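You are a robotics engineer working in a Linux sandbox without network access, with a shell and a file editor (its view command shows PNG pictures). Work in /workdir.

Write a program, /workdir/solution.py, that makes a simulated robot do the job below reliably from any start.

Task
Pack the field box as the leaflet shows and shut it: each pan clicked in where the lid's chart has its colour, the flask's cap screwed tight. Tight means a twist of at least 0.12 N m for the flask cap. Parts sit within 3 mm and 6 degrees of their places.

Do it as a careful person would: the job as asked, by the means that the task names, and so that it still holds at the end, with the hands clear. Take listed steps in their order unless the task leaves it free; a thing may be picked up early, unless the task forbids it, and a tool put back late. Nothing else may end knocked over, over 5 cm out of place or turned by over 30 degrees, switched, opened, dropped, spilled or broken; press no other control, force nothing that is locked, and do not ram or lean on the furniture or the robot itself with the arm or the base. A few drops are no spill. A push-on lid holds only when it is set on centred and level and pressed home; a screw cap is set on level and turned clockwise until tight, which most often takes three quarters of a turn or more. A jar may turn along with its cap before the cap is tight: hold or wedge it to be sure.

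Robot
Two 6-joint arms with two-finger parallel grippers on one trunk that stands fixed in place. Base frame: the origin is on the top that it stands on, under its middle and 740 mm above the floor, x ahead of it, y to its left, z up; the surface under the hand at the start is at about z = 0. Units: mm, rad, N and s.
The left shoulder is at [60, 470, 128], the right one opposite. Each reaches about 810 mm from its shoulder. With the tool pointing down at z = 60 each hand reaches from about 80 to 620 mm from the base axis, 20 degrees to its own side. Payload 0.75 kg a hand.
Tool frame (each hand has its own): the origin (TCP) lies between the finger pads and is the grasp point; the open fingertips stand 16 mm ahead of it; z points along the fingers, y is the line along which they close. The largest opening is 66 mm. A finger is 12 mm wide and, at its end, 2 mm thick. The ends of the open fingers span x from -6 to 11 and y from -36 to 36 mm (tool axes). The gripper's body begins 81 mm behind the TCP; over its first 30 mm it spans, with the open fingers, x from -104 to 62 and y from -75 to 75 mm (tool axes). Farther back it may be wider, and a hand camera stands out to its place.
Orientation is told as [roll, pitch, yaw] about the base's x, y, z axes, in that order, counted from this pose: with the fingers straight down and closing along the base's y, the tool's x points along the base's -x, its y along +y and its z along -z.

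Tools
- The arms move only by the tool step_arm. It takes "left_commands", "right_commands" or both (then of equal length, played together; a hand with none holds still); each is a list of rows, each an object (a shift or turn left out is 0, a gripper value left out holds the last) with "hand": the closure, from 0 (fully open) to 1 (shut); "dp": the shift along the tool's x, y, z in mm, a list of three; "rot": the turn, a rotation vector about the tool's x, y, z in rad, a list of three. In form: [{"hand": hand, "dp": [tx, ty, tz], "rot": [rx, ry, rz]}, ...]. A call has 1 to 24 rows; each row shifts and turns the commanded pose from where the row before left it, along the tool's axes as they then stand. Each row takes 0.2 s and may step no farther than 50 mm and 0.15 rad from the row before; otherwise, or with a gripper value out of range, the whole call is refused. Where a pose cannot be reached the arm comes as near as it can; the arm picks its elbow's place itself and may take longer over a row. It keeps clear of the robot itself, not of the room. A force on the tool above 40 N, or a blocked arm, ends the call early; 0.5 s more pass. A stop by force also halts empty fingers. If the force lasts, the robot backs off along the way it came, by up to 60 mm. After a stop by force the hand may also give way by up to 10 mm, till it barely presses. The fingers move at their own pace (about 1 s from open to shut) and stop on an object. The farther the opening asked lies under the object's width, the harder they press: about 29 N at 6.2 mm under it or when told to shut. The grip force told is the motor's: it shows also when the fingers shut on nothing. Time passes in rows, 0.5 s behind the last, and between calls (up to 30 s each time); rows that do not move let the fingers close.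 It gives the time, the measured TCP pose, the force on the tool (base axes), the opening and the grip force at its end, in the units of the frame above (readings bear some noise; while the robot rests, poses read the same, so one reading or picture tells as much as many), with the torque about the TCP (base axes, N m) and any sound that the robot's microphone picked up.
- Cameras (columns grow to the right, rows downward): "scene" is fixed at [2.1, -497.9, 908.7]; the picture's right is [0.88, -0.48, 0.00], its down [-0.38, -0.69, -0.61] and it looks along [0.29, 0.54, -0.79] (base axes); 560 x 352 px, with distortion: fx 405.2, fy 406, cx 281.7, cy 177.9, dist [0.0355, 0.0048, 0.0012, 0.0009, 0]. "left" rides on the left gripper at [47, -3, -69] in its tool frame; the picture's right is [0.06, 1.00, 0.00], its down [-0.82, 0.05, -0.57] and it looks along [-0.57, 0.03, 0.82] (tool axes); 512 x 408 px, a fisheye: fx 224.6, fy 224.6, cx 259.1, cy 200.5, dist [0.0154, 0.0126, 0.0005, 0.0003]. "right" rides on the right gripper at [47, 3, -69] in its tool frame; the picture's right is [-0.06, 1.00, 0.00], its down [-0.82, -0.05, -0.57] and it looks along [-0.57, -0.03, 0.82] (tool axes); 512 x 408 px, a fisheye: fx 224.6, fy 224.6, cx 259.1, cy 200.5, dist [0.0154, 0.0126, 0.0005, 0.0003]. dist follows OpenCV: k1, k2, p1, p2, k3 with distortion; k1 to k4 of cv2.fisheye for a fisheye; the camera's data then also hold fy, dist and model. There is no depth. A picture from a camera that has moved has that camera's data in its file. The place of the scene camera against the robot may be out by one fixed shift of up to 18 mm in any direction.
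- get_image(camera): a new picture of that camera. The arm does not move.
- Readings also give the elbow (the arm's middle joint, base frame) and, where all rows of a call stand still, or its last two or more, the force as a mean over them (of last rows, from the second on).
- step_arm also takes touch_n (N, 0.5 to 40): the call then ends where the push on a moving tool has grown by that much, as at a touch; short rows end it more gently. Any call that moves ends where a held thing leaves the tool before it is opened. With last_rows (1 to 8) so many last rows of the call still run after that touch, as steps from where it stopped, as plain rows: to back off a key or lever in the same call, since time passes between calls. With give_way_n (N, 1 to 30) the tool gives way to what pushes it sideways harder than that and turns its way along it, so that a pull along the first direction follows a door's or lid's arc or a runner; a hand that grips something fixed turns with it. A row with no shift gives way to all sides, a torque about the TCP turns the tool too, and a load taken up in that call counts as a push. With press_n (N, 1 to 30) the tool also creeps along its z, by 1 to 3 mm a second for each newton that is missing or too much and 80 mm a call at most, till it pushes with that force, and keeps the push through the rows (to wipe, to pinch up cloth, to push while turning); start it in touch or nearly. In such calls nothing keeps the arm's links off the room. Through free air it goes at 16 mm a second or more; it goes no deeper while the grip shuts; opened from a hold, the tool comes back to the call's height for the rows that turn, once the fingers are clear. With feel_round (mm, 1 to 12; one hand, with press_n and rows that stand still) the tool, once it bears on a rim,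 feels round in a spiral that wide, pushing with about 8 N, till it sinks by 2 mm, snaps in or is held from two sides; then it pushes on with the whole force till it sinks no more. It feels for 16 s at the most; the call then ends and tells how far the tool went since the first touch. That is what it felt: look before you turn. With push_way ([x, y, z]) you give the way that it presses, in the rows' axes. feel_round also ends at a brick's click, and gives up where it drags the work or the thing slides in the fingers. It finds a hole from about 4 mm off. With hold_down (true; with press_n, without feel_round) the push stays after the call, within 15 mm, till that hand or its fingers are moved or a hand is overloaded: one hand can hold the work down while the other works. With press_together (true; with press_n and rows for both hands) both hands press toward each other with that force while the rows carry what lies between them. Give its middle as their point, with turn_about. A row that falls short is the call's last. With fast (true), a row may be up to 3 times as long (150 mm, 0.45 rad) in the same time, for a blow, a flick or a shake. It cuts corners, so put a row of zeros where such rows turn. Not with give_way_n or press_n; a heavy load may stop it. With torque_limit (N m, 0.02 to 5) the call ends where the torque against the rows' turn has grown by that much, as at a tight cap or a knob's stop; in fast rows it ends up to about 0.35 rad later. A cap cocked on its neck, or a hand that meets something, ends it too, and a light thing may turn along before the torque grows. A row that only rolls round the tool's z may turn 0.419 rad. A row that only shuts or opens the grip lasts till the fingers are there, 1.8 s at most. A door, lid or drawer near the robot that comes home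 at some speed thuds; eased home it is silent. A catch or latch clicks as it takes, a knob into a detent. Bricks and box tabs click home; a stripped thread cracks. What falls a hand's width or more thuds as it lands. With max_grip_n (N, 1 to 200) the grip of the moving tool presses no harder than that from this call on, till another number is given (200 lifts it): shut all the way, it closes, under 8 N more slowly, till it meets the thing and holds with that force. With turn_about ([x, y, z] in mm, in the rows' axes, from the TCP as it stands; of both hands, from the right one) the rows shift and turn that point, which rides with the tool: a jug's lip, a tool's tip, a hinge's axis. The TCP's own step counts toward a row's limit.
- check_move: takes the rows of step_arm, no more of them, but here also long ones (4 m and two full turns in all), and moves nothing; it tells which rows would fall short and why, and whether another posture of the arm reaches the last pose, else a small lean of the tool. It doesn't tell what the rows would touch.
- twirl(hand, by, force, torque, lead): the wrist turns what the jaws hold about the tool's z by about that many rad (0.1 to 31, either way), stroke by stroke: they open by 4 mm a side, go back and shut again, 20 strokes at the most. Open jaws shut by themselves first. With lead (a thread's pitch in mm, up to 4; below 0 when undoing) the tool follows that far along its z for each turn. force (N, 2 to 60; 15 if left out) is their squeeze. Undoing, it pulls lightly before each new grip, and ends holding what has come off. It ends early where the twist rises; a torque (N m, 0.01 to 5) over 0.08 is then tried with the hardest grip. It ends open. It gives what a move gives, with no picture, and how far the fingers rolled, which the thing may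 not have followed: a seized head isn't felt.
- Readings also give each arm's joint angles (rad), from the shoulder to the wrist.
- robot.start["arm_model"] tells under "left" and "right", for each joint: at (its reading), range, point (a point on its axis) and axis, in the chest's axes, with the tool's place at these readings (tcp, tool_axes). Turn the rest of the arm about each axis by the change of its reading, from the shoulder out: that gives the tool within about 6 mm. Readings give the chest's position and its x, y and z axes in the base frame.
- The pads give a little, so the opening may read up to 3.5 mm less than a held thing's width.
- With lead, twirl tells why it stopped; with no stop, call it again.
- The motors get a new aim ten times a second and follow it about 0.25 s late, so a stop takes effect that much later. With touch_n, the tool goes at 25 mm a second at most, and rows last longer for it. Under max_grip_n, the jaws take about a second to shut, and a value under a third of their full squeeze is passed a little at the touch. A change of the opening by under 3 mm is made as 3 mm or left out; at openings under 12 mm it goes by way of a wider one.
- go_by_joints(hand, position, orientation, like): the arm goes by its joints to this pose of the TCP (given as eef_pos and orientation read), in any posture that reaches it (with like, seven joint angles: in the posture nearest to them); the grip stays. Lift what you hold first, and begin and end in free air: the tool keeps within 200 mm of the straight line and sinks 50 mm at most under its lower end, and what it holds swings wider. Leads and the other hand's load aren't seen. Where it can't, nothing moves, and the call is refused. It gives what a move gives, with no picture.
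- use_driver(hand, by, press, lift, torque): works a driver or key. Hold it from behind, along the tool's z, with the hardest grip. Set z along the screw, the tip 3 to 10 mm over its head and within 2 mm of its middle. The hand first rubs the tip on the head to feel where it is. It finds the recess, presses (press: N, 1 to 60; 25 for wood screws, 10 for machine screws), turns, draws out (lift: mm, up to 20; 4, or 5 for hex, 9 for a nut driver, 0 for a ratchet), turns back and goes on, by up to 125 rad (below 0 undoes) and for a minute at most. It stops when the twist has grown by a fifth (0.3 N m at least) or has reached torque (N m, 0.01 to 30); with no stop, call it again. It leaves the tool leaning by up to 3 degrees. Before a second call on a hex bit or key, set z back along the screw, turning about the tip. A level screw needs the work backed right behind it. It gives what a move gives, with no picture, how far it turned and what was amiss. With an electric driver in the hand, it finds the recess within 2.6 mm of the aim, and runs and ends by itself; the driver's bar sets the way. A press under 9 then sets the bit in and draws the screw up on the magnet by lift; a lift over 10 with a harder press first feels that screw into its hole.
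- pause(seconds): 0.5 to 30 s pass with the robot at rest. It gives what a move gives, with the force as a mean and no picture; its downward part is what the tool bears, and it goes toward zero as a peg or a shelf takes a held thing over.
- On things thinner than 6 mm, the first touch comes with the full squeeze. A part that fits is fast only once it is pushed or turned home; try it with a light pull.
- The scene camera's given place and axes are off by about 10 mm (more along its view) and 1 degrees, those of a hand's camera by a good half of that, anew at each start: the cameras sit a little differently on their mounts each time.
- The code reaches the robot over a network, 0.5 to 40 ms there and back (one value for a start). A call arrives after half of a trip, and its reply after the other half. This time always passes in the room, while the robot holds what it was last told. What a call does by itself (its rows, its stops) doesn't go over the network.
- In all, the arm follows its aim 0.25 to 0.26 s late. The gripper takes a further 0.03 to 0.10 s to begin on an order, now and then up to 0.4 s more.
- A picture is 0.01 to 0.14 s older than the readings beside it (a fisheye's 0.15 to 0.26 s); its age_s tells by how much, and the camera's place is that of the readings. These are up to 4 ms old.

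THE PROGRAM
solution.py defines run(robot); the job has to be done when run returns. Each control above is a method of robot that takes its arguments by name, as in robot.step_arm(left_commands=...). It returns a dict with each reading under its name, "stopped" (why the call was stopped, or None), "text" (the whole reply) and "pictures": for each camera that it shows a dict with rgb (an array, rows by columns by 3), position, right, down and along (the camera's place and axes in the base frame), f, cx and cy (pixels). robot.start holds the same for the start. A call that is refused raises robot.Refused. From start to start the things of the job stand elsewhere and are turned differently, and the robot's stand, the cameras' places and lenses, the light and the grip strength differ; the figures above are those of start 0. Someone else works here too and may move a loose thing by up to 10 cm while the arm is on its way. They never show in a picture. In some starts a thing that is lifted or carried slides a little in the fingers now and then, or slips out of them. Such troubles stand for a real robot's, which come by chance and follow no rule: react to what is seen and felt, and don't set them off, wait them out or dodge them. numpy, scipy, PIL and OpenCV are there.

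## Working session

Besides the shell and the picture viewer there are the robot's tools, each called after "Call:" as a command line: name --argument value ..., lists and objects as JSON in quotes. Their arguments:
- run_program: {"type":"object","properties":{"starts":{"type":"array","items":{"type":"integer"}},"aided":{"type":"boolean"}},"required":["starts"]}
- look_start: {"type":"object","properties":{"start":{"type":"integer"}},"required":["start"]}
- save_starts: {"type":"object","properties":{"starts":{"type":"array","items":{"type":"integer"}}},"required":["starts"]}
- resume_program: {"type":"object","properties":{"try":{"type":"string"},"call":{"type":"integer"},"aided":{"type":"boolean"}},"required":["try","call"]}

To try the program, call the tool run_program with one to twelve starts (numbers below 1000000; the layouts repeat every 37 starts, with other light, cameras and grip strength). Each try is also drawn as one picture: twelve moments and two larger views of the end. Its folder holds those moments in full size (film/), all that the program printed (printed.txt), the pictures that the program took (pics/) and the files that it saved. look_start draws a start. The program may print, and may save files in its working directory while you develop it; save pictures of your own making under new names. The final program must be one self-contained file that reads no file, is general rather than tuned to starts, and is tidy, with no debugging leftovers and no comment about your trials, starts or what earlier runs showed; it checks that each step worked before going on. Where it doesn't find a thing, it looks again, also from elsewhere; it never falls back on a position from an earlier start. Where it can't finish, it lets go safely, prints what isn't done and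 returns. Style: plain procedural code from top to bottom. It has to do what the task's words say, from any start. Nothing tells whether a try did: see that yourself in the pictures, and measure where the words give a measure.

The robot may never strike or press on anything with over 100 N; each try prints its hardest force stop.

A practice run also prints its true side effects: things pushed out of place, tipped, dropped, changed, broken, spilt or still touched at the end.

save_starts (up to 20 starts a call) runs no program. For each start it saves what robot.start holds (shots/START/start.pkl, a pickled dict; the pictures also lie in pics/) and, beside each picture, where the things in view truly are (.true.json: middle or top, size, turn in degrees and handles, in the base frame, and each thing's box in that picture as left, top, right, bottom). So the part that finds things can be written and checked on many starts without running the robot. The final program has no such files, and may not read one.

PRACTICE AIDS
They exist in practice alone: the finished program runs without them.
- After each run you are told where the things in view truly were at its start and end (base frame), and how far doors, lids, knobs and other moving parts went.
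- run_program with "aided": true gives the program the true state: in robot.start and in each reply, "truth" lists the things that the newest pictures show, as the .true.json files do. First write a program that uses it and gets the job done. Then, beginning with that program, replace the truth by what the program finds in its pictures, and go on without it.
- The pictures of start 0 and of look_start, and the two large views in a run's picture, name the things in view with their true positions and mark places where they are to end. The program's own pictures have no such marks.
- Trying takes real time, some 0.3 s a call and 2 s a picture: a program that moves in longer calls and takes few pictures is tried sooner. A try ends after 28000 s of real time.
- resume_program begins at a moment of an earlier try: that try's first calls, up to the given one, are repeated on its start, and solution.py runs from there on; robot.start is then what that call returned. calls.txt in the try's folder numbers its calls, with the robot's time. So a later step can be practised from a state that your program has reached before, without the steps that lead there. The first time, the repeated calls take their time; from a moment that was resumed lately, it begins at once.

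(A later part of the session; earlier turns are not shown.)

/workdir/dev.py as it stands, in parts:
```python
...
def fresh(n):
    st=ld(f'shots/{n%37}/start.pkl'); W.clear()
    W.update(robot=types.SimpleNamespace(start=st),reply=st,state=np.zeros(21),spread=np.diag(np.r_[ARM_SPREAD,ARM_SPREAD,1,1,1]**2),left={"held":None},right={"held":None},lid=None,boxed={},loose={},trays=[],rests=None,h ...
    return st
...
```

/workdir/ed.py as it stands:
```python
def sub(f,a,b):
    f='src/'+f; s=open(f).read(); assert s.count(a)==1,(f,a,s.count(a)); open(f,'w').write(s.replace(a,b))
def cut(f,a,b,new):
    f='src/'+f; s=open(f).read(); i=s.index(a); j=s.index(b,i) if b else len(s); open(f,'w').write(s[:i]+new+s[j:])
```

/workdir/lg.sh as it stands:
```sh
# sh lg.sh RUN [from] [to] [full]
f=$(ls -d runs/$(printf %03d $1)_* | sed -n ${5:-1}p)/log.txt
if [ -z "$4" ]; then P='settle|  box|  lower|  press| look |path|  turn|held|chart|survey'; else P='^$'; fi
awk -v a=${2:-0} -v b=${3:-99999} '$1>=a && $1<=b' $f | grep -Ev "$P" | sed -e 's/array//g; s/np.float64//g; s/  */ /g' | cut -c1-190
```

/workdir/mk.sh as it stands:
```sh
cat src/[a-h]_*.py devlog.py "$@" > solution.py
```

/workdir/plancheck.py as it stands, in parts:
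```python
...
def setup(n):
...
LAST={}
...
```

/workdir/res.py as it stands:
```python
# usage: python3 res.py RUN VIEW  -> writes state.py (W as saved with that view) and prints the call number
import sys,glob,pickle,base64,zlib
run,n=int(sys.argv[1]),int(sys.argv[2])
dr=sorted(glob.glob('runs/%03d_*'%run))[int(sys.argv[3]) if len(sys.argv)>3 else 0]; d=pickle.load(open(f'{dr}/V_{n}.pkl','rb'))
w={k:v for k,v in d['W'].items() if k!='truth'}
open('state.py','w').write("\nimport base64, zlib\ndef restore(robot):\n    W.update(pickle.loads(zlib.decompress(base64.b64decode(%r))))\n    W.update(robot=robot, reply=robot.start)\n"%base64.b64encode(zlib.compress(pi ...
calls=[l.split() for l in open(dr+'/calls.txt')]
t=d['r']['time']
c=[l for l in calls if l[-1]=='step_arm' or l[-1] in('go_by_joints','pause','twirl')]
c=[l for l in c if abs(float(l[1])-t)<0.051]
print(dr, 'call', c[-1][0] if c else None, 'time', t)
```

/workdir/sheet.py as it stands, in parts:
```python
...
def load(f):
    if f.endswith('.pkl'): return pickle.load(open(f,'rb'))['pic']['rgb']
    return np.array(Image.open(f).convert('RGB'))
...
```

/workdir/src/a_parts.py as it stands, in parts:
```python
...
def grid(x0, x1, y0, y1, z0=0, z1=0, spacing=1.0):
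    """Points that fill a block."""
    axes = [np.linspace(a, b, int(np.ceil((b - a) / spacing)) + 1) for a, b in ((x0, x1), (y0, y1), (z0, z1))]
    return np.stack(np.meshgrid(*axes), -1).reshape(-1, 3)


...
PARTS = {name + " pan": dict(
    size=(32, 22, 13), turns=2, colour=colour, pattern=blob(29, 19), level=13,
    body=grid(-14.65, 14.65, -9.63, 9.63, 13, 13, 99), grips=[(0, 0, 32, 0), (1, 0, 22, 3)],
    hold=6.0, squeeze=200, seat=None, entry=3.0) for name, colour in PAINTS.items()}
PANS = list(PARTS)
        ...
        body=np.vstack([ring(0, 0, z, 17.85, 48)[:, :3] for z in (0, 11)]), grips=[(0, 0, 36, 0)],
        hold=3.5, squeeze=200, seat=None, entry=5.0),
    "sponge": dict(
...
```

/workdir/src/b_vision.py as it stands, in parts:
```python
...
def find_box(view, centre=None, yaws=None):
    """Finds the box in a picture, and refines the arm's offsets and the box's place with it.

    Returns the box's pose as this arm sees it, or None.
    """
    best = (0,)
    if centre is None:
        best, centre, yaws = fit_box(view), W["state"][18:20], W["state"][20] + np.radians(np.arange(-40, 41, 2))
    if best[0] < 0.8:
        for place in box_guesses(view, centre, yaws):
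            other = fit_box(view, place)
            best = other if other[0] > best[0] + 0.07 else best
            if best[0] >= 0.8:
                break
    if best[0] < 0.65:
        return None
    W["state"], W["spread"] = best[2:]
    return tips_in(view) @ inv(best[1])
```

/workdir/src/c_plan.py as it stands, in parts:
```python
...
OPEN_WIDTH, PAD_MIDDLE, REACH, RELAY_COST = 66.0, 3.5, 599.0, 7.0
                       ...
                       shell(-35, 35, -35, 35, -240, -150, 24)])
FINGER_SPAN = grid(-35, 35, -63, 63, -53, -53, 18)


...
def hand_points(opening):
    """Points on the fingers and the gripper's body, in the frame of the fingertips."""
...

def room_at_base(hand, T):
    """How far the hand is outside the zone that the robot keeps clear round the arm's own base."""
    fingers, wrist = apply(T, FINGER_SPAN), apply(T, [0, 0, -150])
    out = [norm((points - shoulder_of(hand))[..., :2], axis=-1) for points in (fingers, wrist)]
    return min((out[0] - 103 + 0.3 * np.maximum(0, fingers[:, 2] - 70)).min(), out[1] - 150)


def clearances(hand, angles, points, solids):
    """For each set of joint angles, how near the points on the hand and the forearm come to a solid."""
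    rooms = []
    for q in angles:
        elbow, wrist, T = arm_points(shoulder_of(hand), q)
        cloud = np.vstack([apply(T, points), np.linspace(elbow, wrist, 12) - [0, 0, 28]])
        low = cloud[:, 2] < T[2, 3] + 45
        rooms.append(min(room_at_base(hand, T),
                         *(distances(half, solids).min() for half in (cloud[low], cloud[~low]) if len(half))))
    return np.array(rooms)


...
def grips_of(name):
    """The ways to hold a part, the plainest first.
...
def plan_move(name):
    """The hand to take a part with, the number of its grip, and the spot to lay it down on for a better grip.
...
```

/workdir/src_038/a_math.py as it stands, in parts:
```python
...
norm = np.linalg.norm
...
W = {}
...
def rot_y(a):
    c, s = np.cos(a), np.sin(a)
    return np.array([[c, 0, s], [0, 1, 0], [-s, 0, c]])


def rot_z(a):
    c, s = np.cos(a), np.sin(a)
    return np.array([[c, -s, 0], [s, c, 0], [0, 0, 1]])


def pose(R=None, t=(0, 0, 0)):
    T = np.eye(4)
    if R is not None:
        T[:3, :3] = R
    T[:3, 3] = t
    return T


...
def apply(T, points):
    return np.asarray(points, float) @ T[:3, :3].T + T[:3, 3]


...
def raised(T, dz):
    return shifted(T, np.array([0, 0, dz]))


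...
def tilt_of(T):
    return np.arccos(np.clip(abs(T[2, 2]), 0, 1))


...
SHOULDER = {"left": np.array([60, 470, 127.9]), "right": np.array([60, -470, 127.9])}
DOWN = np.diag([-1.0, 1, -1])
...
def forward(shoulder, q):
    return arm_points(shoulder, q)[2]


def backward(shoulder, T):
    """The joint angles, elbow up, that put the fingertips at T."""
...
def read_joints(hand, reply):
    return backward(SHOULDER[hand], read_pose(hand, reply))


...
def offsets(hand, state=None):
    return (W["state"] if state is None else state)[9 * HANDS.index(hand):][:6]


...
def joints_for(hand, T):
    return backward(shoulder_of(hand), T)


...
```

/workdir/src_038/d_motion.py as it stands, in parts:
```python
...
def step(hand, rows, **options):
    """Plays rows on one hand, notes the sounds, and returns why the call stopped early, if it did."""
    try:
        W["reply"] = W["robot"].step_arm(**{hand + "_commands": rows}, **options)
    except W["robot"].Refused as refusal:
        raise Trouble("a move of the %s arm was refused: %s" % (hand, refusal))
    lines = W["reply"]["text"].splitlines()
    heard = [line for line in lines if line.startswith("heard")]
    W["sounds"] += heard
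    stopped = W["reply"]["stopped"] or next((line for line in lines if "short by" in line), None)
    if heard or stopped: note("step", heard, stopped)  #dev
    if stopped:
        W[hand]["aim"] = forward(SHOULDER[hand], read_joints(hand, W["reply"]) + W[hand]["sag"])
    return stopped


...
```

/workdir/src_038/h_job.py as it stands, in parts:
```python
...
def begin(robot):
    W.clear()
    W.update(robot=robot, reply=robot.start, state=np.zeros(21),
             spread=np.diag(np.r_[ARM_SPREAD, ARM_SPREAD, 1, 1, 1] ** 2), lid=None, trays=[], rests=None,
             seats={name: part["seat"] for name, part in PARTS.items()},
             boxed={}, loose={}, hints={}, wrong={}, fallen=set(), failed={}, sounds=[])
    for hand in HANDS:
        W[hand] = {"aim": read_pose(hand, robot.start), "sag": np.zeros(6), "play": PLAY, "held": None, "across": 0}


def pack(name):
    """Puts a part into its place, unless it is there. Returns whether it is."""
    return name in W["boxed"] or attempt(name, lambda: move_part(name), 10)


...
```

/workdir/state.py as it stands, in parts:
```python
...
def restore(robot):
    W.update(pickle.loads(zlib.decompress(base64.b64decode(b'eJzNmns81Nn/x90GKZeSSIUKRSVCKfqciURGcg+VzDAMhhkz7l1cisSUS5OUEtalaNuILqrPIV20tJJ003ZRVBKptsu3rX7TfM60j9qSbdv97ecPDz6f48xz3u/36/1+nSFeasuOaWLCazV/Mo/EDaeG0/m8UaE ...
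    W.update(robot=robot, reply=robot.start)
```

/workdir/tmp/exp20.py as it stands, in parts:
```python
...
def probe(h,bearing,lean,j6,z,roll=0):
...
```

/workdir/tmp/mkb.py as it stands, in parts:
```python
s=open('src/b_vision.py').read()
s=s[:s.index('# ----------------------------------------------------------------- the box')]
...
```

```bash
cd /workdir; cat > tmp/pr.py <<'EOF'
exec(open('/workdir/dev.py').read())
import pickle
fresh(2)
O=pickle.load(open('runs/041_start2/probe.pkl','rb'))
for b,lean,j6,z,roll,op,r,sh,why in O:
    if r is None: print(b,lean,j6,z,int(op),'--',why[:100].replace('\n',' ')); continue
    d=np.array([np.cos(b),np.sin(b),0]); R=rot_z(b)@rot_z(np.radians(j6))@DOWN@rot_y(np.radians(lean))
    T=pose(R,SHOULDER['left']*[1,1,0]+r*d+[0,0,z])
    q=backward(SHOULDER['left'],T)
    print(b,lean,j6,z,int(op),'r',r,'room %.1f'%room_at_base('left',T),why[:28],np.round(q,2))
EOF
python3 tmp/pr.py
```

```text
-0.6 0 0 10 44 r 134.5 room -15.5 the arm would meet the robot [-0.6  -0.51  2.78  0.    0.87 -0.  ]
-0.6 0 15 10 44 r 143.0 room -7.0 the arm would meet the robot [-0.6  -0.47  2.76  0.    0.86 -0.26]
-0.6 0 30 10 44 r 154.0 room -3.6 the arm would meet the robot [-0.6  -0.43  2.73  0.    0.84 -0.52]
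-0.6 0 45 10 44 r 164.5 room -5.8 the arm would meet the robot [-0.6  -0.38  2.7   0.    0.83 -0.79]
-0.6 0 60 10 44 r 166.0 room -9.1 the arm would meet the robot [-0.6  -0.38  2.69  0.    0.83 -1.05]
-0.6 0 90 10 44 r 159.5 room -6.5 the arm would meet the robot [-0.6  -0.4   2.71  0.    0.83 -1.57]
-0.6 0 120 10 44 r 165.5 room -9.6 the arm would meet the robot [-0.6  -0.38  2.69  0.    0.83 -2.09]
-0.6 0 150 10 44 r 158.0 room 0.1 the arm would meet the robot [-0.6  -0.41  2.71  0.    0.84 -2.62]
-0.6 20 0 10 44 r 114.0 room -2.8 the arm would meet the robot [-0.6  -0.25  2.64  0.    1.09  0.  ]
-0.6 20 15 10 44 r 119.0 room -2.2 the arm would meet the robot [-0.5  -0.23  2.63 -0.06  1.09 -0.12]
-0.6 20 30 10 44 r 126.0 room -8.1 the arm would meet the robot [-0.41 -0.23  2.63 -0.13  1.08 -0.25]
-0.6 20 45 10 44 r 141.0 room -9.9 the arm would meet the robot [-0.34 -0.2   2.6  -0.2   1.06 -0.4 ]
-0.6 20 60 10 44 r 151.0 room -11.5 the arm would meet the robot [-0.27 -0.21  2.61 -0.27  1.03 -0.55]
-0.6 20 90 10 44 r 159.5 room -6.5 the arm would meet the robot [-0.17 -0.29  2.68 -0.39  0.94 -0.87]
-0.6 20 120 10 44 r 174.5 room -7.7 the arm would meet the robot [-0.17 -0.38  2.76 -0.5   0.8  -1.31]
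-0.6 20 150 10 44 r 198.0 room 5.7 the arm would meet the robot [-0.33 -0.44  2.79 -0.46  0.58 -1.99]
-0.6 30 0 10 44 r 109.0 room 3.6 the arm would meet the robot [-0.6  -0.09  2.57 -0.    1.19 -0.  ]
-0.6 30 15 10 44 r 114.0 room 4.4 the arm would meet the robot [-0.47 -0.09  2.56 -0.07  1.19 -0.09]
-0.6 30 30 10 44 r 123.0 room 0.7 the arm would meet the robot [-0.36 -0.08  2.55 -0.15  1.18 -0.19]
-0.6 30 45 10 44 r 131.0 room -8.3 the arm would meet the robot [-0.25 -0.08  2.55 -0.23  1.16 -0.29]
-0.6 30 60 10 44 r 141.0 room -12.9 the arm would meet the robot [-0.15 -0.1   2.57 -0.32  1.13 -0.4 ]
-0.6 30 90 10 44 r 159.0 room -6.3 the arm would meet the robot [-0.   -0.17  2.65 -0.5   1.03 -0.63]
-0.6 30 120 10 44 r 198.0 room 13.4 the arm would meet the robot [-0.02 -0.24  2.72 -0.73  0.84 -0.97]
-0.6 30 150 10 44 r 198.0 room -11.8 the arm would meet the robot [-0.12 -0.46  2.88 -0.86  0.59 -1.44]
-0.6 37 0 10 44 r 106.0 room 8.3 the arm would meet the robot [-0.6   0.01  2.52  0.    1.26  0.  ]
-0.6 37 15 10 44 r 111.0 room 9.2 the arm would meet the robot [-0.46  0.02  2.51 -0.08  1.26 -0.07]
-0.6 37 30 10 44 r 119.0 room 5.1 the arm would meet the robot [-0.33  0.02  2.5  -0.16  1.25 -0.15]
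-0.6 37 45 10 44 r 129.0 room -2.7 the arm would meet the robot [-0.21  0.02  2.5  -0.25  1.24 -0.24]
-0.6 37 60 10 44 r 136.0 room -11.6 the arm would meet the robot [-0.09 -0.    2.54 -0.34  1.2  -0.32]
-0.6 37 90 10 44 r 157.0 room -7.9 the arm would meet the robot [ 0.09 -0.08  2.63 -0.55  1.1  -0.5 ]
-0.6 37 120 10 44 r 198.0 room 12.3 the arm would meet the robot [ 0.1  -0.16  2.73 -0.85  0.91 -0.75]
-0.6 37 150 10 44 r 198.0 room -22.0 the arm would meet the robot [ 0.05 -0.42  2.94 -1.11  0.67 -1.05]
-0.6 45 0 10 44 r 104.0 room 14.7 the arm would meet the robot [-0.6   0.13  2.45 -0.    1.34 -0.  ]
-0.6 45 15 10 44 r 106.5 room 13.3 the arm would meet the robot [-0.45  0.13  2.45 -0.08  1.34 -0.06]
-0.6 45 30 10 44 r 116.0 room 11.0 the arm would meet the robot [-0.3   0.14  2.44 -0.16  1.33 -0.12]
-0.6 45 45 10 44 r 124.5 room 1.5 the arm would meet the robot [-0.17  0.13  2.46 -0.25  1.32 -0.19]
-0.6 45 60 10 44 r 133.5 room -7.0 the arm would meet the robot [-0.04  0.11  2.49 -0.35  1.28 -0.25]
-0.6 45 90 10 44 r 157.5 room -7.0 the arm would meet the robot [ 0.17  0.05  2.59 -0.58  1.18 -0.39]
-0.6 45 120 10 44 r 198.0 room 11.5 the arm would meet the robot [ 0.23 -0.05  2.72 -0.93  1.   -0.53]
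-0.6 45 150 10 44 r 198.0 room -31.3 the arm would meet the robot [ 0.26 -0.3   2.98 -1.3   0.8  -0.64]
-0.6 -37 15 10 44 r 198.0 room -36.8 the arm would meet the robot [-1.03 -0.57  3.02  1.18  0.43 -1.73]
-0.6 -37 30 10 44 r 198.0 room -22.0 the arm would meet the robot [-1.25 -0.42  2.94  1.11  0.67 -2.09]
-0.6 -37 45 10 44 r 198.0 room -1.4 the arm would meet the robot [-1.31 -0.28  2.84  0.98  0.81 -2.28]
-0.6 -37 60 10 44 r 198.0 room 12.3 the arm would meet the robot [-1.3  -0.16  2.73  0.85  0.91 -2.4 ]
-0.6 -37 90 10 44 r 157.0 room -7.9 the arm would meet the robot [-1.29 -0.08  2.63  0.55  1.1  -2.64]
-0.6 -37 120 10 44 r 136.0 room -11.6 the arm would meet the robot [-1.11 -0.    2.54  0.34  1.2  -2.82]
-0.6 -37 150 10 44 r 117.0 room 3.4 the arm would meet the robot [-0.88  0.02  2.51  0.16  1.25 -2.99]
-0.6 20 0 20 44 r 116.0 room 2.2 the arm would meet the robot [-0.6  -0.28  2.62 -0.    1.14 -0.  ]
-0.6 20 30 20 44 r 126.5 room -4.7 the arm would meet the robot [-0.41 -0.26  2.61 -0.12  1.13 -0.26]
-0.6 20 60 20 44 r 150.0 room -9.4 the arm would meet the robot [-0.27 -0.25  2.6  -0.26  1.07 -0.56]
-0.6 37 0 20 44 r 111.5 room 16.8 the arm would meet the robot [-0.6  -0.01  2.49  0.    1.31 -0.  ]
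-0.6 37 30 20 44 r 124.0 room 12.4 the arm would meet the robot [-0.33 -0.    2.47 -0.16  1.3  -0.16]
-0.6 37 60 20 44 r 136.0 room -8.6 the arm would meet the robot [-0.09 -0.04  2.53 -0.33  1.25 -0.34]
-0.6 20 0 35 44 r 119.0 room 9.7 the arm would meet the robot [-0.6  -0.31  2.59 -0.    1.22 -0.  ]
-0.6 20 30 35 44 r 129.5 room 2.4 the arm would meet the robot [-0.41 -0.3   2.58 -0.12  1.2  -0.27]
-0.6 20 60 35 44 r 145.0 room -9.8 the arm would meet the robot [-0.26 -0.31  2.59 -0.25  1.15 -0.58]
-0.6 37 0 35 44 r 116.0 room 25.8 the arm would meet the robot [-0.6  -0.05  2.46  0.    1.38  0.  ]
-0.6 37 30 35 44 r 128.0 room 20.3 the arm would meet the robot [-0.34 -0.04  2.45 -0.16  1.37 -0.18]
-0.6 37 60 35 44 r 136.0 room -4.1 the arm would meet the robot [-0.09 -0.09  2.51 -0.32  1.31 -0.36]
-0.6 20 0 60 44 r 119.0 room 17.2 the arm would meet the robot [-0.6  -0.38  2.54 -0.    1.33 -0.  ]
-0.6 20 30 60 44 r 129.0 room 9.5 the arm would meet the robot [-0.41 -0.37  2.53 -0.12  1.32 -0.29]
-0.6 20 60 60 44 r 139.0 room -8.2 the arm would meet the robot [-0.25 -0.41  2.56 -0.23  1.27 -0.6 ]
-0.6 37 0 60 44 r 116.0 room 33.3 the arm would meet the robot [-0.6  -0.12  2.42  0.    1.48  0.  ]
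-0.6 37 30 60 44 r 129.0 room 28.7 the arm would meet the robot [-0.34 -0.11  2.41 -0.16  1.47 -0.19]
-0.6 37 60 60 44 r 136.0 room 3.4 the arm would meet the robot [-0.09 -0.17  2.48 -0.32  1.42 -0.39]
-1.2 37 0 10 44 r 103.5 room 5.8 the arm would meet the robot [-1.2   0.    2.52  0.    1.26  0.  ]
-1.2 37 30 10 44 r 118.5 room 4.7 the arm would meet the robot [-0.93  0.02  2.5  -0.16  1.25 -0.15]
-1.2 37 -30 10 44 r 110.5 room -2.0 the arm would meet the robot [-1.48  0.    2.53  0.15  1.25  0.14]
-0.9 37 0 10 44 r 107.0 room 9.3 the arm would meet the robot [-0.9   0.01  2.51 -0.    1.26  0.  ]
-0.9 37 30 10 44 r 122.0 room 7.6 the arm would meet the robot [-0.63  0.03  2.49 -0.16  1.26 -0.15]
-0.9 37 -30 10 44 r 113.5 room 0.4 the arm would meet the robot [-1.18  0.01  2.52  0.15  1.25  0.15]
-0.3 37 0 10 44 r 106.5 room 8.8 the arm would meet the robot [-0.3   0.01  2.51 -0.    1.26 -0.  ]
-0.3 37 30 10 44 r 109.5 room -2.9 the arm would meet the robot [-0.02 -0.    2.53 -0.15  1.25 -0.14]
-0.3 37 -30 10 44 r 122.0 room 7.6 the arm would meet the robot [-0.57  0.03  2.49  0.16  1.26  0.15]
0 37 0 10 44 r 104.5 room 6.8 the arm would meet the robot [0.   0.01 2.52 0.   1.26 0.  ]
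0 37 30 10 44 r 119.0 room 5.1 the arm would meet the robot [ 0.27  0.02  2.5  -0.16  1.25 -0.15]
0 37 -30 10 44 r 118.0 room 4.2 the arm would meet the robot [-0.27  0.02  2.5   0.16  1.25  0.15]
0.4 37 0 10 44 r 109.0 room 11.3 the arm would meet the robot [0.4  0.02 2.51 0.   1.26 0.  ]
0.4 37 30 10 44 r 124.0 room 9.4 the arm would meet the robot [ 0.67  0.03  2.48 -0.16  1.26 -0.16]
0.4 37 -30 10 44 r 117.0 room 3.4 the arm would meet the robot [0.12 0.02 2.51 0.16 1.25 0.15]
-0.6 0 0 10 20 r 139.0 room -11.0 the arm would meet the robot [-0.6  -0.49  2.77  0.    0.86 -0.  ]
-0.6 0 30 10 20 r 151.0 room -6.4 the arm would meet the robot [-0.6  -0.44  2.73  0.    0.85 -0.52]
-0.6 0 60 10 20 r 156.0 room -19.1 the arm would meet the robot [-0.6  -0.42  2.72  0.    0.84 -1.05]
-0.6 0 90 10 20 r 148.5 room -17.5 the arm would meet the robot [-0.6  -0.45  2.74  0.    0.85 -1.57]
-0.6 37 0 10 20 r 109.0 room 11.3 the arm would meet the robot [-0.6   0.02  2.51 -0.    1.26 -0.  ]
-0.6 37 30 10 20 r 116.5 room 3.0 the arm would meet the robot [-0.32  0.02  2.51 -0.16  1.25 -0.15]
-0.6 37 60 10 20 r 126.5 room -20.2 the arm would meet the robot [-0.07 -0.03  2.56 -0.32  1.2  -0.3 ]
-0.6 37 90 10 20 r 157.0 room -7.9 the arm would meet the robot [ 0.09 -0.08  2.63 -0.55  1.1  -0.5 ]
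```

```bash
cd /workdir; cat > tmp/pr2.py <<'EOF'
exec(open('/workdir/dev.py').read())
import pickle
from scipy.optimize import least_squares
fresh(2)
O=pickle.load(open('runs/041_start2/probe.pkl','rb'))
D=[]
for b,lean,j6,z,roll,op,r,sh,why in O:
    if r is None or r>190: continue
    d=np.array([np.cos(b),np.sin(b),0]); R=rot_z(b)@rot_z(np.radians(j6))@DOWN@rot_y(np.radians(lean))
    D.append((pose(R,(r+0.25)*d+[0,0,z]),op,(b,lean,j6,z,int(op))))
def zone(P,x):
    r=norm(P[:,:2],axis=1); z=P[:,2]
    return (r-x[0]+x[1]*np.maximum(0,x[2]-z)+x[3]*np.maximum(0,z-x[4])).min()
def m1(T,op,x):
    P=apply(T,hand_points(op)); P=P[(hand_points(op)[:,2]>-x[5])]
    return zone(P,x)
def fingers(op,x):
    # (x0,x1,yextra,h) rings
    out=[]
    for k in range(3):
        x0,x1,y,h=x[5+4*k:9+4*k]
        out.append(np.array([[a,s*(op/2*x[17]+y),-h] for a in (x0,x1) for s in (-1,-0.5,0,0.5,1)]))
    return np.vstack(out)
def m2(T,op,x): return zone(apply(T,fingers(op,x)),x)
best=None
rng=np.random.default_rng(0)
x0=np.array([102,0.3,35,0.3,70,-2,10,3,0,-12,20,12,25,-25,30,30,55,1.0])
for it in range(6):
    s=least_squares(lambda x:np.r_[[m2(T,op,x) for T,op,_ in D],(x-x0)/[20,.5,20,.5,20]*1 if 0 else (x-x0)/np.r_[20,.5,20,.5,20,[12]*12,0.5]],x0+rng.normal(size=18)*np.r_[3,.1,8,.1,8,[4]*12,.1]*(it>0),loss='soft_l1',f_scale=2)
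    if best is None or s.cost<best.cost: best=s
print(np.round(best.x,2),best.cost)
res=np.array([m2(T,op,best.x) for T,op,_ in D]); print(res.std())
for e,(T,op,k) in zip(res,D):
    if abs(e)>2.5: print(k,round(e,1))
EOF
python3 tmp/pr2.py; sh lg.sh 40 66 76 full 2; python3 - <<'EOF'
import pickle,numpy as np
np.set_printoptions(precision=3,suppress=True)
d=pickle.load(open('/workdir/runs/040_start2/V_10.pkl','rb')); print(d['W']['state'][:9])
EOF
```

```text
[114.36   0.79  33.7    0.21  77.68  -2.07   7.09   7.23   5.13  -7.76  10.23  14.37  26.43 -25.83  23.68  28.59  68.03   0.81] 101.73883948240777
2.225086932885534
(-0.6, 0, 0, 10, 44) -3.2
(-1.2, 37, 0, 10, 44) -2.9
(-1.2, 37, -30, 10, 44) -8.2
(-0.9, 37, 30, 10, 44) 2.9
(-0.9, 37, -30, 10, 44) -5.3
(-0.3, 37, 30, 10, 44) -9.1
(-0.3, 37, -30, 10, 44) 2.9
(0.4, 37, 0, 10, 44) 2.6
(0.4, 37, 30, 10, 44) 4.8
(-0.6, 37, 0, 10, 20) 2.6
(-0.6, 37, 90, 10, 20) 8.4
 69.2 path 0 10.44 [20. 20.]
 71.4 look 9 left [197.34 386.52 44.9 ]
 71.4 seen lemon pan 1.00 (([-0.88, 1.72, -0.25]), (0.0)) ([165.0, 390.0, 7.0], 3.0, 0, [0.0, 13.0], ([-300.99, -160.97, 7. ]))
 71.4 settle [32.2 -4.19 26.86 -0.04 0.3 0.42] [ 4.71 -15.39 0.04] [ 3.5 11. 8. ]
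 72.7 settle [ 2.86 0.51 2.46 -0.06 -0.44 -0.02] [ 2.99 -12.12 3.11] [4.57 8.96 9.92]
 73.4 step [] left hand out of reach, approached as far as the arm can: row 1 (row 1: the arm would meet the robot's body; short by 3.0 mm and 0.017 rad)
 73.4 settle [ 1.96 0.51 13.86 -0.01 -0.44 0.05] [ 2.99 -12.12 3.11] [4.57 8.96 9.92]
 74.1 step [] left hand out of reach, approached as far as the arm can: row 1 (row 1: the arm would meet the robot's body; short by 17.0 mm and 0.017 rad)
 74.1 TROUBLE lemon pan the fingers did not get round the lemon pan
 75.6 step [] left hand out of reach, approached as far as the arm can: row 1 (row 1: the arm would meet the robot's body; short by 13.0 mm and 0.017 rad)
[-0.002  0.004 -0.001  0.01   0.009  0.012  0.136 -0.854  0.607]
```

```bash
cd /workdir; cat > tmp/pr2.py <<'EOF'
exec(open('/workdir/dev.py').read())
import pickle
from scipy.optimize import least_squares
fresh(2)
O=pickle.load(open('runs/041_start2/probe.pkl','rb'))
D=[]
for b,lean,j6,z,roll,op,r,sh,why in O:
    if r is None: continue
    d=np.array([np.cos(b),np.sin(b),0]); R=rot_z(b)@rot_z(np.radians(j6))@DOWN@rot_y(np.radians(lean))
    D.append((pose(R,(r+0.25)*d+[0,0,z]),op,(b,lean,j6,z,int(op)),r>190))
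def zone(P,x):
    r=norm(P[:,:2],axis=1); z=P[:,2]
    return r-np.interp(z,[0,35,70,110,200],x[:5])
def m1(T,op,x,arg=False):
    H=hand_points(op); P=apply(T,H); e=zone(P,x)
    return (H[e.argmin()],P[e.argmin(),2]) if arg else e.min()
best=None
rng=np.random.default_rng(0)
x0=np.array([90,110,105,80,70.])
for it in range(6):
    s=least_squares(lambda x:np.r_[[max(0,m1(T,op,x)) if c else m1(T,op,x) for T,op,_,c in D],(x-x0)/30],x0+rng.normal(size=5)*5*(it>0),loss='soft_l1',f_scale=2)
    if best is None or s.cost<best.cost: best=s
print(np.round(best.x,2),best.cost)
res=np.array([m1(T,op,best.x) for T,op,_,c in D]); print(res.std())
for e,(T,op,k,c) in zip(res,D):
    if abs(e)>3: print(k,c,round(e,1),*m1(T,op,best.x,True))
EOF
python3 tmp/pr2.py
```

```text
[ 69.81 107.64 109.47  47.76  70.76] 210.7801052510776
8.120525087741353
(-0.6, 0, 0, 10, 44) False -5.7 [ 62.    -5.33 -80.  ] 90.0
(-0.6, 0, 90, 10, 44) False 4.0 [ -6.95  51.09 -63.  ] 73.0
(-0.6, 0, 120, 10, 44) False 3.6 [-26.2   51.09 -63.  ] 73.0
(-0.6, 20, 30, 10, 44) False -6.9 [ 27.7   46.36 -52.  ] 68.33797425098825
(-0.6, 20, 45, 10, 44) False -3.3 [ 27.7   46.36 -52.  ] 68.33797425098825
(-0.6, 20, 150, 10, 44) True -24.4 [-116.   21. -108.] 71.81246641910053
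(-0.6, 30, 45, 10, 44) False -3.8 [ 27.7   46.36 -52.  ] 68.88332099679081
(-0.6, 30, 60, 10, 44) False -4.3 [ 27.7   46.36 -52.  ] 68.88332099679081
(-0.6, 30, 150, 10, 44) True -30.9 [-116.    21.  -131.5] 65.8823405976537
(-0.6, 37, 60, 10, 44) False -4.0 [ 27.7   46.36 -52.  ] 68.19932266377097
(-0.6, 37, 120, 10, 44) True -9.0 [-20.  76. -88.] 68.2436244211208
(-0.6, 37, 150, 10, 44) True -30.9 [-104.4    21.   -143.25] 61.57504839720086
(-0.6, 45, 90, 10, 44) False -5.0 [ -4.  76. -88.] 69.39696961966999
(-0.6, 45, 120, 10, 44) True -12.6 [ -20.    76.  -100.5] 66.92209588551708
(-0.6, 45, 150, 10, 44) True -30.8 [ -81.2   21.  -155. ] 62.18448045156721
(-0.6, -37, 15, 10, 44) True -40.7 [  35.   35. -240.] 180.6089966010286
(-0.6, -37, 30, 10, 44) True -8.0 [  62.   16. -108.] 58.94010364968064
(-0.6, -37, 45, 10, 44) True -13.5 [ 20.  76. -88.] 68.2436244211208
(-0.6, -37, 60, 10, 44) True -9.0 [ 20.  76. -88.] 68.2436244211208
(-0.6, 20, 30, 20, 44) False -5.7 [ 24.2   42.06 -42.  ] 67.74397754148933
(-0.6, 37, 60, 20, 44) False -3.3 [ 24.2   42.06 -42.  ] 68.10661498226587
(-0.6, 20, 0, 35, 44) False 4.1 [ 18.25  24.25 -25.  ] 64.73418313534117
(-0.6, 37, 30, 35, 44) False 3.0 [ 9.5 24.   0. ] 40.71724271994446
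(-0.6, 20, 0, 60, 44) False 3.3 [10.55 22.27 -3.  ] 66.42739037444353
(-0.6, 20, 60, 60, 44) False 3.2 [11.95 27.01 -7.  ] 70.6649890582431
(-1.2, 37, -30, 10, 44) False -9.4 [ 18.25 -34.75 -25.  ] 40.949011923707204
(-0.9, 37, -30, 10, 44) False -6.5 [ 18.25 -34.75 -25.  ] 40.949011923707204
(-0.3, 37, 30, 10, 44) False -10.4 [ 15.8   31.74 -18.  ] 33.88411654665363
(0.4, 37, 0, 10, 44) False 3.6 [ 15.8  -23.62 -18.  ] 33.88411654665363
(0.4, 37, 30, 10, 44) False 3.5 [ 18.25  34.75 -25.  ] 40.949011923707204
(0.4, 37, -30, 10, 44) False -3.2 [ 18.25 -34.75 -25.  ] 40.949011923707204
(-0.6, 0, 90, 10, 20) False 5.0 [ -6.95  39.09 -63.  ] 73.0
(-0.6, 37, 60, 10, 20) False -4.7 [ 27.7   34.36 -52.  ] 68.19932266377097
```

```bash
cd /workdir; cp -r src src_040; cat > tmp/e.py <<'EOF'
from ed import *
sub('a_parts.py','hold=3.5, squeeze=200, seat=None, entry=5.0)','hold=3.5, squeeze=200, seat=None, entry=8.5)')
sub('a_parts.py','''grips=[(0, 0, 32, 0), (1, 0, 22, 3)],
''','''
    grips=[(0, 0, 32, 0), (1, 0, 22, 3), (1, 9, 22, 7), (1, -9, 22, 7)],
    askew=[(1, place, 22, 10, skew) for place in (6, -6) for skew in (0.4, -0.4)],
''')
sub('a_parts.py','13, 13, 99), \n','13, 13, 99),\n')
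sub('c_plan.py','''FINGER_SPAN = grid(-35, 35, -63, 63, -53, -53, 18)
''','''# Heights and radii of the zone round an arm's base that the robot does not send the hand into.
KEEP_OUT = ([0, 35, 70, 110], [77, 115, 117, 75])
''')
cut('c_plan.py','def room_at_base','def clearances','''def room_at_base(hand, q, points):
    """How far points of the hand, where the robot reckons them to be, are outside that zone."""
    cloud = apply(forward(SHOULDER[hand], q - offsets(hand)), points)
    radii = norm((cloud - SHOULDER[hand])[:, :2], axis=1)
    return (radii - np.interp(cloud[:, 2], *KEEP_OUT)).min() - W[hand]["shy"]


''')
sub('c_plan.py','min(room_at_base(hand, T),','min(room_at_base(hand, q, points),')
sub('h_job.py','"held": None, "across": 0}','"shy": 0,\n                   "held": None, "across": 0}')
sub('d_motion.py','''    if stopped:
        W[hand]["aim"] = forward(SHOULDER[hand], read_joints(hand, W["reply"]) + W[hand]["sag"])
''','''    if stopped:
        W[hand]["aim"] = forward(SHOULDER[hand], read_joints(hand, W["reply"]) + W[hand]["sag"])
        W[hand]["shy"] = min(6, W[hand]["shy"] + ("robot's body" in stopped))
''')
sub('b_vision.py','''    best = (0,)
    if centre is None:
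''','''    best, least = (0,), 0.55 if centre is None else 0.65
    if centre is None:
''')
sub('b_vision.py','''            best = other if other[0] > best[0] + 0.07 else best
''','''            best = other if other[0] > max(0.65, best[0] + 0.07) else best
''')
sub('b_vision.py','''    best, least = (0,), 0.55 if centre is None else 0.65
''','''    best = (0,)
''')
sub('b_vision.py','    if best[0] < 0.65:\n        return None','    if best[0] < 0.55:\n        return None')
EOF
python3 tmp/e.py; sh mk.sh; grep -n "def fresh" -A14 dev.py
```

```text
8:def fresh(n):
9-    st=ld(f'shots/{n%37}/start.pkl'); W.clear()
10-    W.update(robot=types.SimpleNamespace(start=st),reply=st,state=np.zeros(21),spread=np.diag(np.r_[ARM_SPREAD,ARM_SPREAD,1,1,1]**2),left={"held":None},right={"held":None},lid=None,boxed={},loose={},trays=[],rests=None,hints={},wrong={},fallen=set(),failed={},sounds=[],seats={n:p["seat"] for n,p in PARTS.items()})
11-    return st
12-def draw(v,sets,k=2,gam=0.7):
13-    im=(255*(cv2.resize(v['rgb'],None,fx=k,fy=k,interpolation=cv2.INTER_CUBIC).clip(0,255)/255)**gam).astype(np.uint8)
14-    for i,P in enumerate(sets):
15-        for q in P: cv2.circle(im,tuple(int(a) for a in (q+.5)*k),globals().get("R",1),[(255,0,0),(0,255,0),(0,90,255),(255,255,0)][i%4],-1)
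16-    return im
17-def note(*a): print(*a)
18-def lw(run,n,k=0):
19-    import glob as g
20-    dr=sorted(g.glob('runs/%03d_*'%run))[k]; d=ld(f'{dr}/V_{n}.pkl'); W.clear(); W.update(rests=None,hints={},wrong={},fallen=set()); W.update(d["W"]); W['reply']=d['r']
21-    v=view_of(d['hand'],d['pic'],d['r']); v['truth']=d.get('truth'); return v
22-def px(v,T,marks): return project(v['lens'],apply(inv(camera_in(v))@T,marks[:,:3]))
```

```bash
cd /workdir; sed -i 's/left={"held":None},right={"held":None}/left={"held":None,"shy":0},right={"held":None,"shy":0}/' dev.py; sed -i "s/W.update(d\[\"W\"\]); W\['reply'\]=d\['r'\]/W.update(d[\"W\"]); W['reply']=d['r']; [W[h].setdefault('shy',0) for h in HANDS]/" dev.py
sed -i 's/    W.update(robot=robot, reply=robot.start)\\n"/    W.update(robot=robot, reply=robot.start)\\n    for h in HANDS: W[h].setdefault(\\"shy\\", 0)\\n"/' res.py
cat > tmp/nb.py <<'EOF'
exec(open('/workdir/plancheck.py').read().split("if __name__")[0])
for n in map(int,sys.argv[1:]):
    setup(n)
    for k,T in list(W['loose'].items()):
        d=T[:2,3]-SHOULDER['left'][:2]
        if norm(d)<150:
          for shy in (0,6,12,18):
            W['left']['shy']=shy; t0=time.time()
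            try:
                h,i,spot=plan_move(k); g=grips_of(k)[i]
                P=T@g['start']
                rooms=[room_at_base(h,joints_for(h,raised(P,z)),hand_points(g['span']+9)) for z in (0,7,13)]
                print(n,k,'r%.0f'%norm(d),'shy',shy,'cost %.1f'%LAST['plan'][2],'gcost %.1f'%g['cost'],'across',g['across'],'span',g['span'],'place %.0f'%(g['G']@pose(t=(PAD_MIDDLE,0,0)))[0,3],'tilt %.0f'%np.degrees(tilt_of(P)),'relay' if spot is not None else '',np.round(rooms,1),'%.1fs'%(time.time()-t0),flush=True)
            except Trouble as e: print(n,k,shy,'XX','%.1fs'%(time.time()-t0))
EOF
python3 tmp/nb.py 2 17 27 8 > tmp/a.txt & python3 tmp/nb.py 23 6 14 0 18 26 34 > tmp/b.txt; wait; cat tmp/a.txt tmp/b.txt
```

```text
2 lemon pan r132 shy 0 cost 14.9 gcost 6.7 across 32 span 32 place 0 tilt 37  [1.1 0.5 0.1] 6.3s
2 lemon pan r132 shy 6 cost 23.6 gcost 14.4 across 22 span 32 place -6 tilt 30 relay [4.3 3.6 3. ] 6.7s
2 lemon pan r132 shy 12 cost 41.9 gcost 16.7 across 22 span 32 place -6 tilt 37 relay [ 1.7  0.1 -1.2] 7.2s
2 lemon pan 18 XX 4.9s
17 lemon pan r131 shy 0 cost 20.0 gcost 11.9 across 22 span 32 place -6 tilt 20 relay [5.2 5.5 5.1] 4.9s
17 lemon pan r131 shy 6 cost 22.8 gcost 14.4 across 22 span 32 place -6 tilt 30 relay [6.2 5.3 4.5] 4.4s
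17 lemon pan r131 shy 12 cost 30.4 gcost 16.7 across 22 span 32 place -6 tilt 37 relay [3.7 1.9 0.3] 5.5s
17 lemon pan 18 XX 5.4s
27 vermilion pan r136 shy 0 cost 10.1 gcost 6.7 across 32 span 32 place 0 tilt 37  [3.1 2.7 2.4] 6.3s
27 vermilion pan r136 shy 6 cost 21.8 gcost 13.7 across 22 span 22 place -9 tilt 37 relay [6.3 5.9 5.6] 5.8s
27 vermilion pan r136 shy 12 cost 23.1 gcost 14.4 across 22 span 32 place -6 tilt 30 relay [4.6 3.7 3. ] 6.5s
27 vermilion pan r136 shy 18 cost 41.1 gcost 16.7 across 22 span 32 place -6 tilt 37 relay [ 2.1  0.3 -1.2] 7.9s
8 lemon pan r141 shy 0 cost 7.1 gcost 4.4 across 32 span 32 place 0 tilt 30  [1.9 2.4 2. ] 3.9s
8 lemon pan r141 shy 6 cost 11.3 gcost 6.7 across 32 span 32 place 0 tilt 37  [1.3 0.9 0.6] 3.4s
8 lemon pan r141 shy 12 cost 22.0 gcost 11.9 across 22 span 32 place -6 tilt 20 relay [2.  2.4 2.1] 4.3s
8 lemon pan r141 shy 18 cost 24.7 gcost 14.4 across 22 span 32 place -6 tilt 30 relay [3.4 2.5 1.8] 4.9s
23 vermilion pan r127 shy 0 cost 6.2 gcost 4.9 across 22 span 22 place 0 tilt 20  [3.6 3.6 3.3] 3.9s
23 vermilion pan r127 shy 6 cost 16.8 gcost 8.9 across 22 span 22 place -9 tilt 20 relay [6.6 6.6 6.3] 7.3s
23 vermilion pan r127 shy 12 cost 20.6 gcost 11.4 across 22 span 22 place -9 tilt 30 relay [6.8 5.4 4.3] 5.6s
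23 vermilion pan 18 XX 5.9s
6 lemon pan r129 shy 0 cost 7.7 gcost 4.9 across 22 span 22 place 0 tilt 20  [9.  9.  8.6] 6.1s
6 lemon pan r129 shy 6 cost 9.1 gcost 4.9 across 22 span 22 place 0 tilt 20  [3.  3.  2.6] 4.3s
6 lemon pan r129 shy 12 cost 17.4 gcost 8.9 across 22 span 22 place -9 tilt 20 relay [5.9 5.9 5.5] 5.2s
6 lemon pan r129 shy 18 cost 21.7 gcost 11.4 across 22 span 22 place -9 tilt 30 relay [5.9 4.4 3.2] 5.4s
14 lemon pan r136 shy 0 cost 6.4 gcost 3.5 across 22 span 22 place 0 tilt 10  [1.  2.8 4.8] 3.1s
14 lemon pan r136 shy 6 cost 7.7 gcost 4.9 across 22 span 22 place 0 tilt 20  [6.9 7.  6.7] 4.5s
14 lemon pan r136 shy 12 cost 11.1 gcost 4.9 across 22 span 22 place 0 tilt 20  [0.9 1.  0.7] 3.5s
14 lemon pan r136 shy 18 cost 17.8 gcost 8.9 across 22 span 22 place -9 tilt 20 relay [3.9 4.  3.7] 4.4s
0 lemon pan r141 shy 0 cost 7.7 gcost 4.9 across 22 span 22 place 0 tilt 20  [5.9 7.  6.6] 3.8s
0 lemon pan r141 shy 6 cost 15.9 gcost 4.9 across 22 span 22 place 0 tilt 20  [-0.1  1.   0.6] 4.7s
0 lemon pan r141 shy 12 cost 17.3 gcost 7.4 across 22 span 22 place 0 tilt 30 relay [2.9 2.5 2.1] 5.5s
0 lemon pan r141 shy 18 cost 19.8 gcost 11.4 across 22 span 22 place -9 tilt 30 relay [5.5 5.1 4.7] 5.1s
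18 vermilion pan r146 shy 0 cost 0.9 gcost 0.5 across 32 span 32 place 0 tilt 10  [8.1 7.7 9.7] 0.5s
18 vermilion pan r146 shy 6 cost 2.4 gcost 1.9 across 32 span 32 place 0 tilt 20  [11.8 11.9 11.6] 0.8s
18 vermilion pan r146 shy 12 cost 2.4 gcost 1.9 across 32 span 32 place 0 tilt 20  [5.8 5.9 5.6] 0.9s
18 vermilion pan r146 shy 18 cost 5.4 gcost 4.4 across 32 span 32 place 0 tilt 30  [6.5 5.4 4.5] 2.9s
26 vermilion pan r147 shy 0 cost 4.9 gcost 4.4 across 32 span 32 place 0 tilt 30  [8.2 8.9 8.6] 2.0s
26 vermilion pan r147 shy 6 cost 6.1 gcost 4.4 across 32 span 32 place 0 tilt 30  [3.1 3.4 3.1] 2.1s
26 vermilion pan r147 shy 12 cost 10.8 gcost 6.7 across 32 span 32 place 0 tilt 37  [2.4 2.  1.7] 3.0s
26 vermilion pan r147 shy 18 cost 21.9 gcost 14.4 across 22 span 32 place 6 tilt 30 relay [7.4 6.7 6.1] 3.9s
34 lemon pan r146 shy 0 cost 2.3 gcost 1.9 across 32 span 32 place 0 tilt 20  [10.7 11.6 11.2] 0.9s
34 lemon pan r146 shy 6 cost 2.5 gcost 1.9 across 32 span 32 place 0 tilt 20  [4.7 5.6 5.2] 0.9s
34 lemon pan r146 shy 12 cost 4.9 gcost 4.4 across 32 span 32 place 0 tilt 30  [7.2 6.6 6.2] 2.0s
34 lemon pan r146 shy 18 cost 10.6 gcost 6.7 across 32 span 32 place 0 tilt 37  [4.6 3.2 2. ] 4.0s
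```

```bash
cd /workdir; python3 res.py 40 94 0; cat > tmp/r1.py <<'EOF'
def run(robot):
    restore(robot)
    pack('tube')
EOF
sh mk.sh state.py tmp/r1.py; grep -n "===== tube" -A60 runs/040_start13/log.txt | grep -v "  box" | cut -c1-200 | head -50
```

```text
runs/040_start13 call 592 time 820.5
706: 820.5 ===== tube
707- 820.5 plan tube 2.94 2.94 ('left', 1) [-3.5   0.    2.5   3.14 -0.    0.  ] None
708- 820.5 path 7 8.58 [20. 20.]
709- 828.0 path 0 20.00 [20. 20.]
710- 834.1 look 95 left [385.06 222.51  56.85]
711- 834.1 seen tube 0.99 (array([ 2.5 ,  0.47, -0.47]), np.float64(0.0)) ([384.0, 227.0, 12.0], -87.0, 5, [3.0, 21.0], array([ -26.79, -201.71,   12.  ]))
712- 834.1   settle [-1.18 -3.13 32.3   0.22 -0.05  2.28] [ 1.82 -9.59  4.34] [ 3.33 13.35 10.01]
713- 835.7   settle [-2.08  2.12 -1.8   0.19  0.54  0.21] [ 0.74 -9.83  1.91] [ 2.65 13.2   8.48]
714- 836.6   settle [-0.34  0.81 -1.   -0.3  -0.11  0.15] [  0.74 -10.07   0.73] [ 2.65 13.35  8.48]
715- 836.6   settle [-0.34  0.81 17.5  -0.3  -0.11  0.15] [  0.74 -10.07   0.73] [ 2.65 13.35  8.48]
716- 837.6   settle [-0.48  0.92 -0.93  0.17  0.01 -0.3 ] [  0.78 -10.18  -0.6 ] [ 2.63 13.28  7.66]
717- 838.9 closed 16.80 10.30
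718- 840.9 path 0 7.26 [20. 20.]
719- 845.6 look 96 left [328.53 128.68  58.56]
721- 845.6 path 0 6.97 [20. 20.]
722- 851.0 look 97 left [235.51  41.28  59.45]
723- 851.0 held 0.84 [-1.45  0.1  -2.97 -0.12 -0.04 -1.58]
725- 852.5   settle [ 0.16  0.7   8.47 -0.06 -0.01  0.29] [  1.11 -12.45   1.16] [ 2.63 13.74  5.71]
726- 853.5   settle [0.24 0.13 0.01 0.2  0.09 0.26] [  1.11 -12.     1.16] [ 2.63 14.02  5.71]
727- 853.5 look 98 left [234.68  38.1   19.78]
728- 853.5 held 0.86 [-0.26 -0.08 -0.69 -0.09  0.03 -0.35]
730- 853.5 hover [-0.27  0.57  9.61 -0.07  0.09 -0.01] [-1.78 -0.09  4.53] ([231.0, 37.0, 25.0], 163.0, 8, [15.0, 35.0], array([56.02, 27.75, 25.  ]))
731- 853.5   settle [ 0.65  0.12  1.11  0.11  0.03 -0.01] [  1.11 -12.     1.16] [ 2.63 14.02  5.71]
732- 855.0   lower [ 0.88 -1.2   4.5  -0.01  0.08  0.09] [-0.04 -0.6   1.72]
733- 856.1   lower [-0.82  1.24 -2.17  0.94  0.68 -0.42] [-0.83  2.39  0.3 ]
734- 857.1 look 99 left [232.93  40.46   9.  ]
735- 857.1 held 0.82 [ 0.36 -0.12  0.65  0.27  0.02  0.  ]
737- 857.1 hover [-1.5  -1.73 -0.89 -0.78  0.91 -0.49] [-2.15  0.04  3.88] ([230.0, 39.0, 14.0], 162.0, 12, [3.0, 26.0], array([57.61, 26.18, 14.  ]))
738- 857.1   settle [-1.15  1.97 -2.4   1.11  0.43 -0.5 ] [  1.11 -12.     1.16] [ 2.63 14.02  5.71]
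739- 858.4   settle [-0.6   0.39 -0.24  0.69  0.27 -0.22] [  1.11 -12.66   1.16] [ 2.63 14.44  5.71]
740- 859.3   settle [ 0.9   0.22 -0.38  0.62 -0.06  0.18] [  1.11 -12.66   1.16] [ 2.63 14.44  5.71]
741- 860.2   settle [-0.28 -0.06 -0.22  0.58  0.19  0.18] [  1.11 -12.66   1.16] [ 2.63 14.44  5.71]
742- 860.2 look 100 left [233.74  38.46  11.13]
743- 860.2 held 0.82 [-0.   -0.01 -0.03 -0.    0.   -0.05]
745- 860.2 hover [ 0.02 -0.29  1.25 -0.34  0.37  0.16] [-2.14  0.05  3.91] ([231.0, 37.0, 16.0], 163.0, 11, [5.0, 28.0], array([56.02, 27.75, 16.  ]))
746- 864.3 look 101 left [233.99  37.61  64.94]
748- 864.3 after tube 0.69 [ 0.24 -1.25 -0.82  0.23 -0.13 -1.44] ([229.0, 39.0, 13.0], 163.0, 7, [4.0, 22.0], array([58.56, 26.51, 13.  ]))
749- 864.3 ===== brush
750- 864.3 plan brush 8.23 inf ('right', 0) [3.5  0.   1.5  0.   3.14 0.  ] [120.  90.   0.]
751- 864.3 path 0 19.23 [20. 20.]
752- 873.7 path 0 20.00 [20. 20.]
753- 878.9 look 102 right [ 168.81 -248.78   57.71]
754- 878.9 seen brush 0.94 (array([ 0.64,  1.77, -0.95]), np.float64(0.0)) ([167.0, -245.0, 18.0], -95.0, 5, [12.0, 23.0], array([ 24.72, 315.22,  18.  ]))
755- 878.9   settle [ 1.78 -1.75 30.54 -0.97 -0.69 -0.1 ] [ -4.79 -15.78 -17.61] [ 4.68 12.37 11.43]
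756- 880.7   settle [ 2.1   0.11 -0.09 -0.04 -0.01 -0.37] [ -1.96 -17.32 -16.14] [ 2.91 11.42 12.34]
757- 881.6   settle [ 0.05 -0.44  0.51 -0.19  0.53  0.15] [ -1.96 -17.32 -16.14] [ 2.91 11.42 12.34]
758- 881.6   settle [ 0.05 -0.44 15.01 -0.19  0.53  0.15] [ -1.96 -17.32 -16.14] [ 2.91 11.42 12.34]
759- 882.6   settle [ 1.8  -0.15 -0.9   0.07 -0.31  0.09] [ -0.74 -18.21 -16.8 ] [ 3.67 10.86 11.93]
760- 883.5   settle [ 1.16  0.91  2.17  0.31 -0.1  -0.03] [ -0.74 -16.44 -14.8 ] [ 3.67  9.75 11.93]
761- 884.5 closed 9.70 22.70
```

Call:
resume_program --try "runs/040_start13" --call 592 --aided true

```text
start 13: the program ran to its end; ended at 865 s after 28 calls; force stops 0; side effects: fb tube broken; picture: runs/042_start13/film.png
truly, at the start (base frame, mm): field box middle [291.0, 44.0, 16.0], turned 162.0 degrees; white gouache tube middle [384.0, 227.0, 12.0], turned -87.0 degrees; water flask middle [344.0, -185.0, 18.0], turned -95.0 degrees; pocket sponge middle [330.0, -335.0, 15.0], turned -90.0 degrees; pink eraser middle [384.0, 282.0, 12.0], turned 0.0 degrees; pocket brush middle [167.0, -245.0, 18.0], turned -95.0 degrees; mixing insert middle [242.0, -252.0, 10.0], turned -95.0 degrees; lemon pan middle [113.0, 295.0, 7.0], turned 137.0 degrees; tangerine pan middle [300.0, 282.0, 11.0], turned -86.0 degrees; vermilion pan middle [210.0, 232.0, 11.0], turned 179.0 degrees; opera pan middle [384.0, 338.0, 11.0], turned -96.0 degrees; mauve pan middle [300.0, 394.0, 11.0], turned -84.0 degrees; azure pan middle [300.0, 226.0, 11.0], turned -89.0 degrees; lagoon pan middle [216.0, 394.0, 11.0], turned -94.0 degrees; leaf green pan middle [300.0, 338.0, 11.0], turned -82.0 degrees; earth brown pan middle [384.0, 394.0, 11.0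], turned -87.0 degrees
truly, at the end (base frame, mm): field box middle [293.0, 45.0, 16.0], turned 161.0 degrees; white gouache tube middle [231.0, 38.0, 13.0], turned 165.0 degrees; water flask middle [181.0, 38.0, 19.0], turned 70.0 degrees; pocket sponge middle [199.0, 90.0, 16.0], turned -19.0 degrees; pink eraser middle [384.0, 282.0, 12.0], turned 0.0 degrees; pocket brush middle [167.0, -245.0, 18.0], turned -95.0 degrees; mixing insert middle [242.0, -252.0, 10.0], turned -95.0 degrees; lemon pan middle [375.0, -25.0, 12.0], turned 161.0 degrees; tangerine pan middle [349.0, -16.0, 12.0], turned 161.0 degrees; vermilion pan middle [323.0, -7.0, 12.0], turned 161.0 degrees; opera pan middle [298.0, 1.0, 12.0], turned 161.0 degrees; mauve pan middle [272.0, 10.0, 12.0], turned 161.0 degrees; azure pan middle [391.0, 23.0, 12.0], turned -18.0 degrees; lagoon pan middle [365.0, 31.0, 12.0], turned 161.0 degrees; leaf green pan middle [339.0, 40.0, 12.0], turned 161.0 degrees; earth brown pan middle [314.0, 49.0, 12.0], turned 162.0 degrees
```

```bash
cd /workdir; grep -E "closed|held|after|TROU" runs/042_start13/log.txt | cut -c1-150; cat > tmp/r1.py <<'EOF'
def run(robot):
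    restore(robot)
    PARTS['tube']['squeeze']=5
    pack('tube')
EOF
sh mk.sh state.py tmp/r1.py
```

```text
 839.2 closed 16.80 10.30
 853.6 held 0.85 [-0.65  0.1  -2.9  -0.24 -0.03 -1.78]
 856.1 held 0.84 [-0.24 -0.2  -0.75 -0.    0.02 -0.13]
 860.6 held 0.82 [ 0.25 -0.11  0.59  0.1   0.03  0.03]
 864.7 after tube 0.69 [-0.06  1.43 -1.05  0.08  0.17  1.77] ([231.0, 38.0, 13.0], 165.0, 7, [4.0, 22.0], array([56.34, 26.8 , 13.  ]))
```

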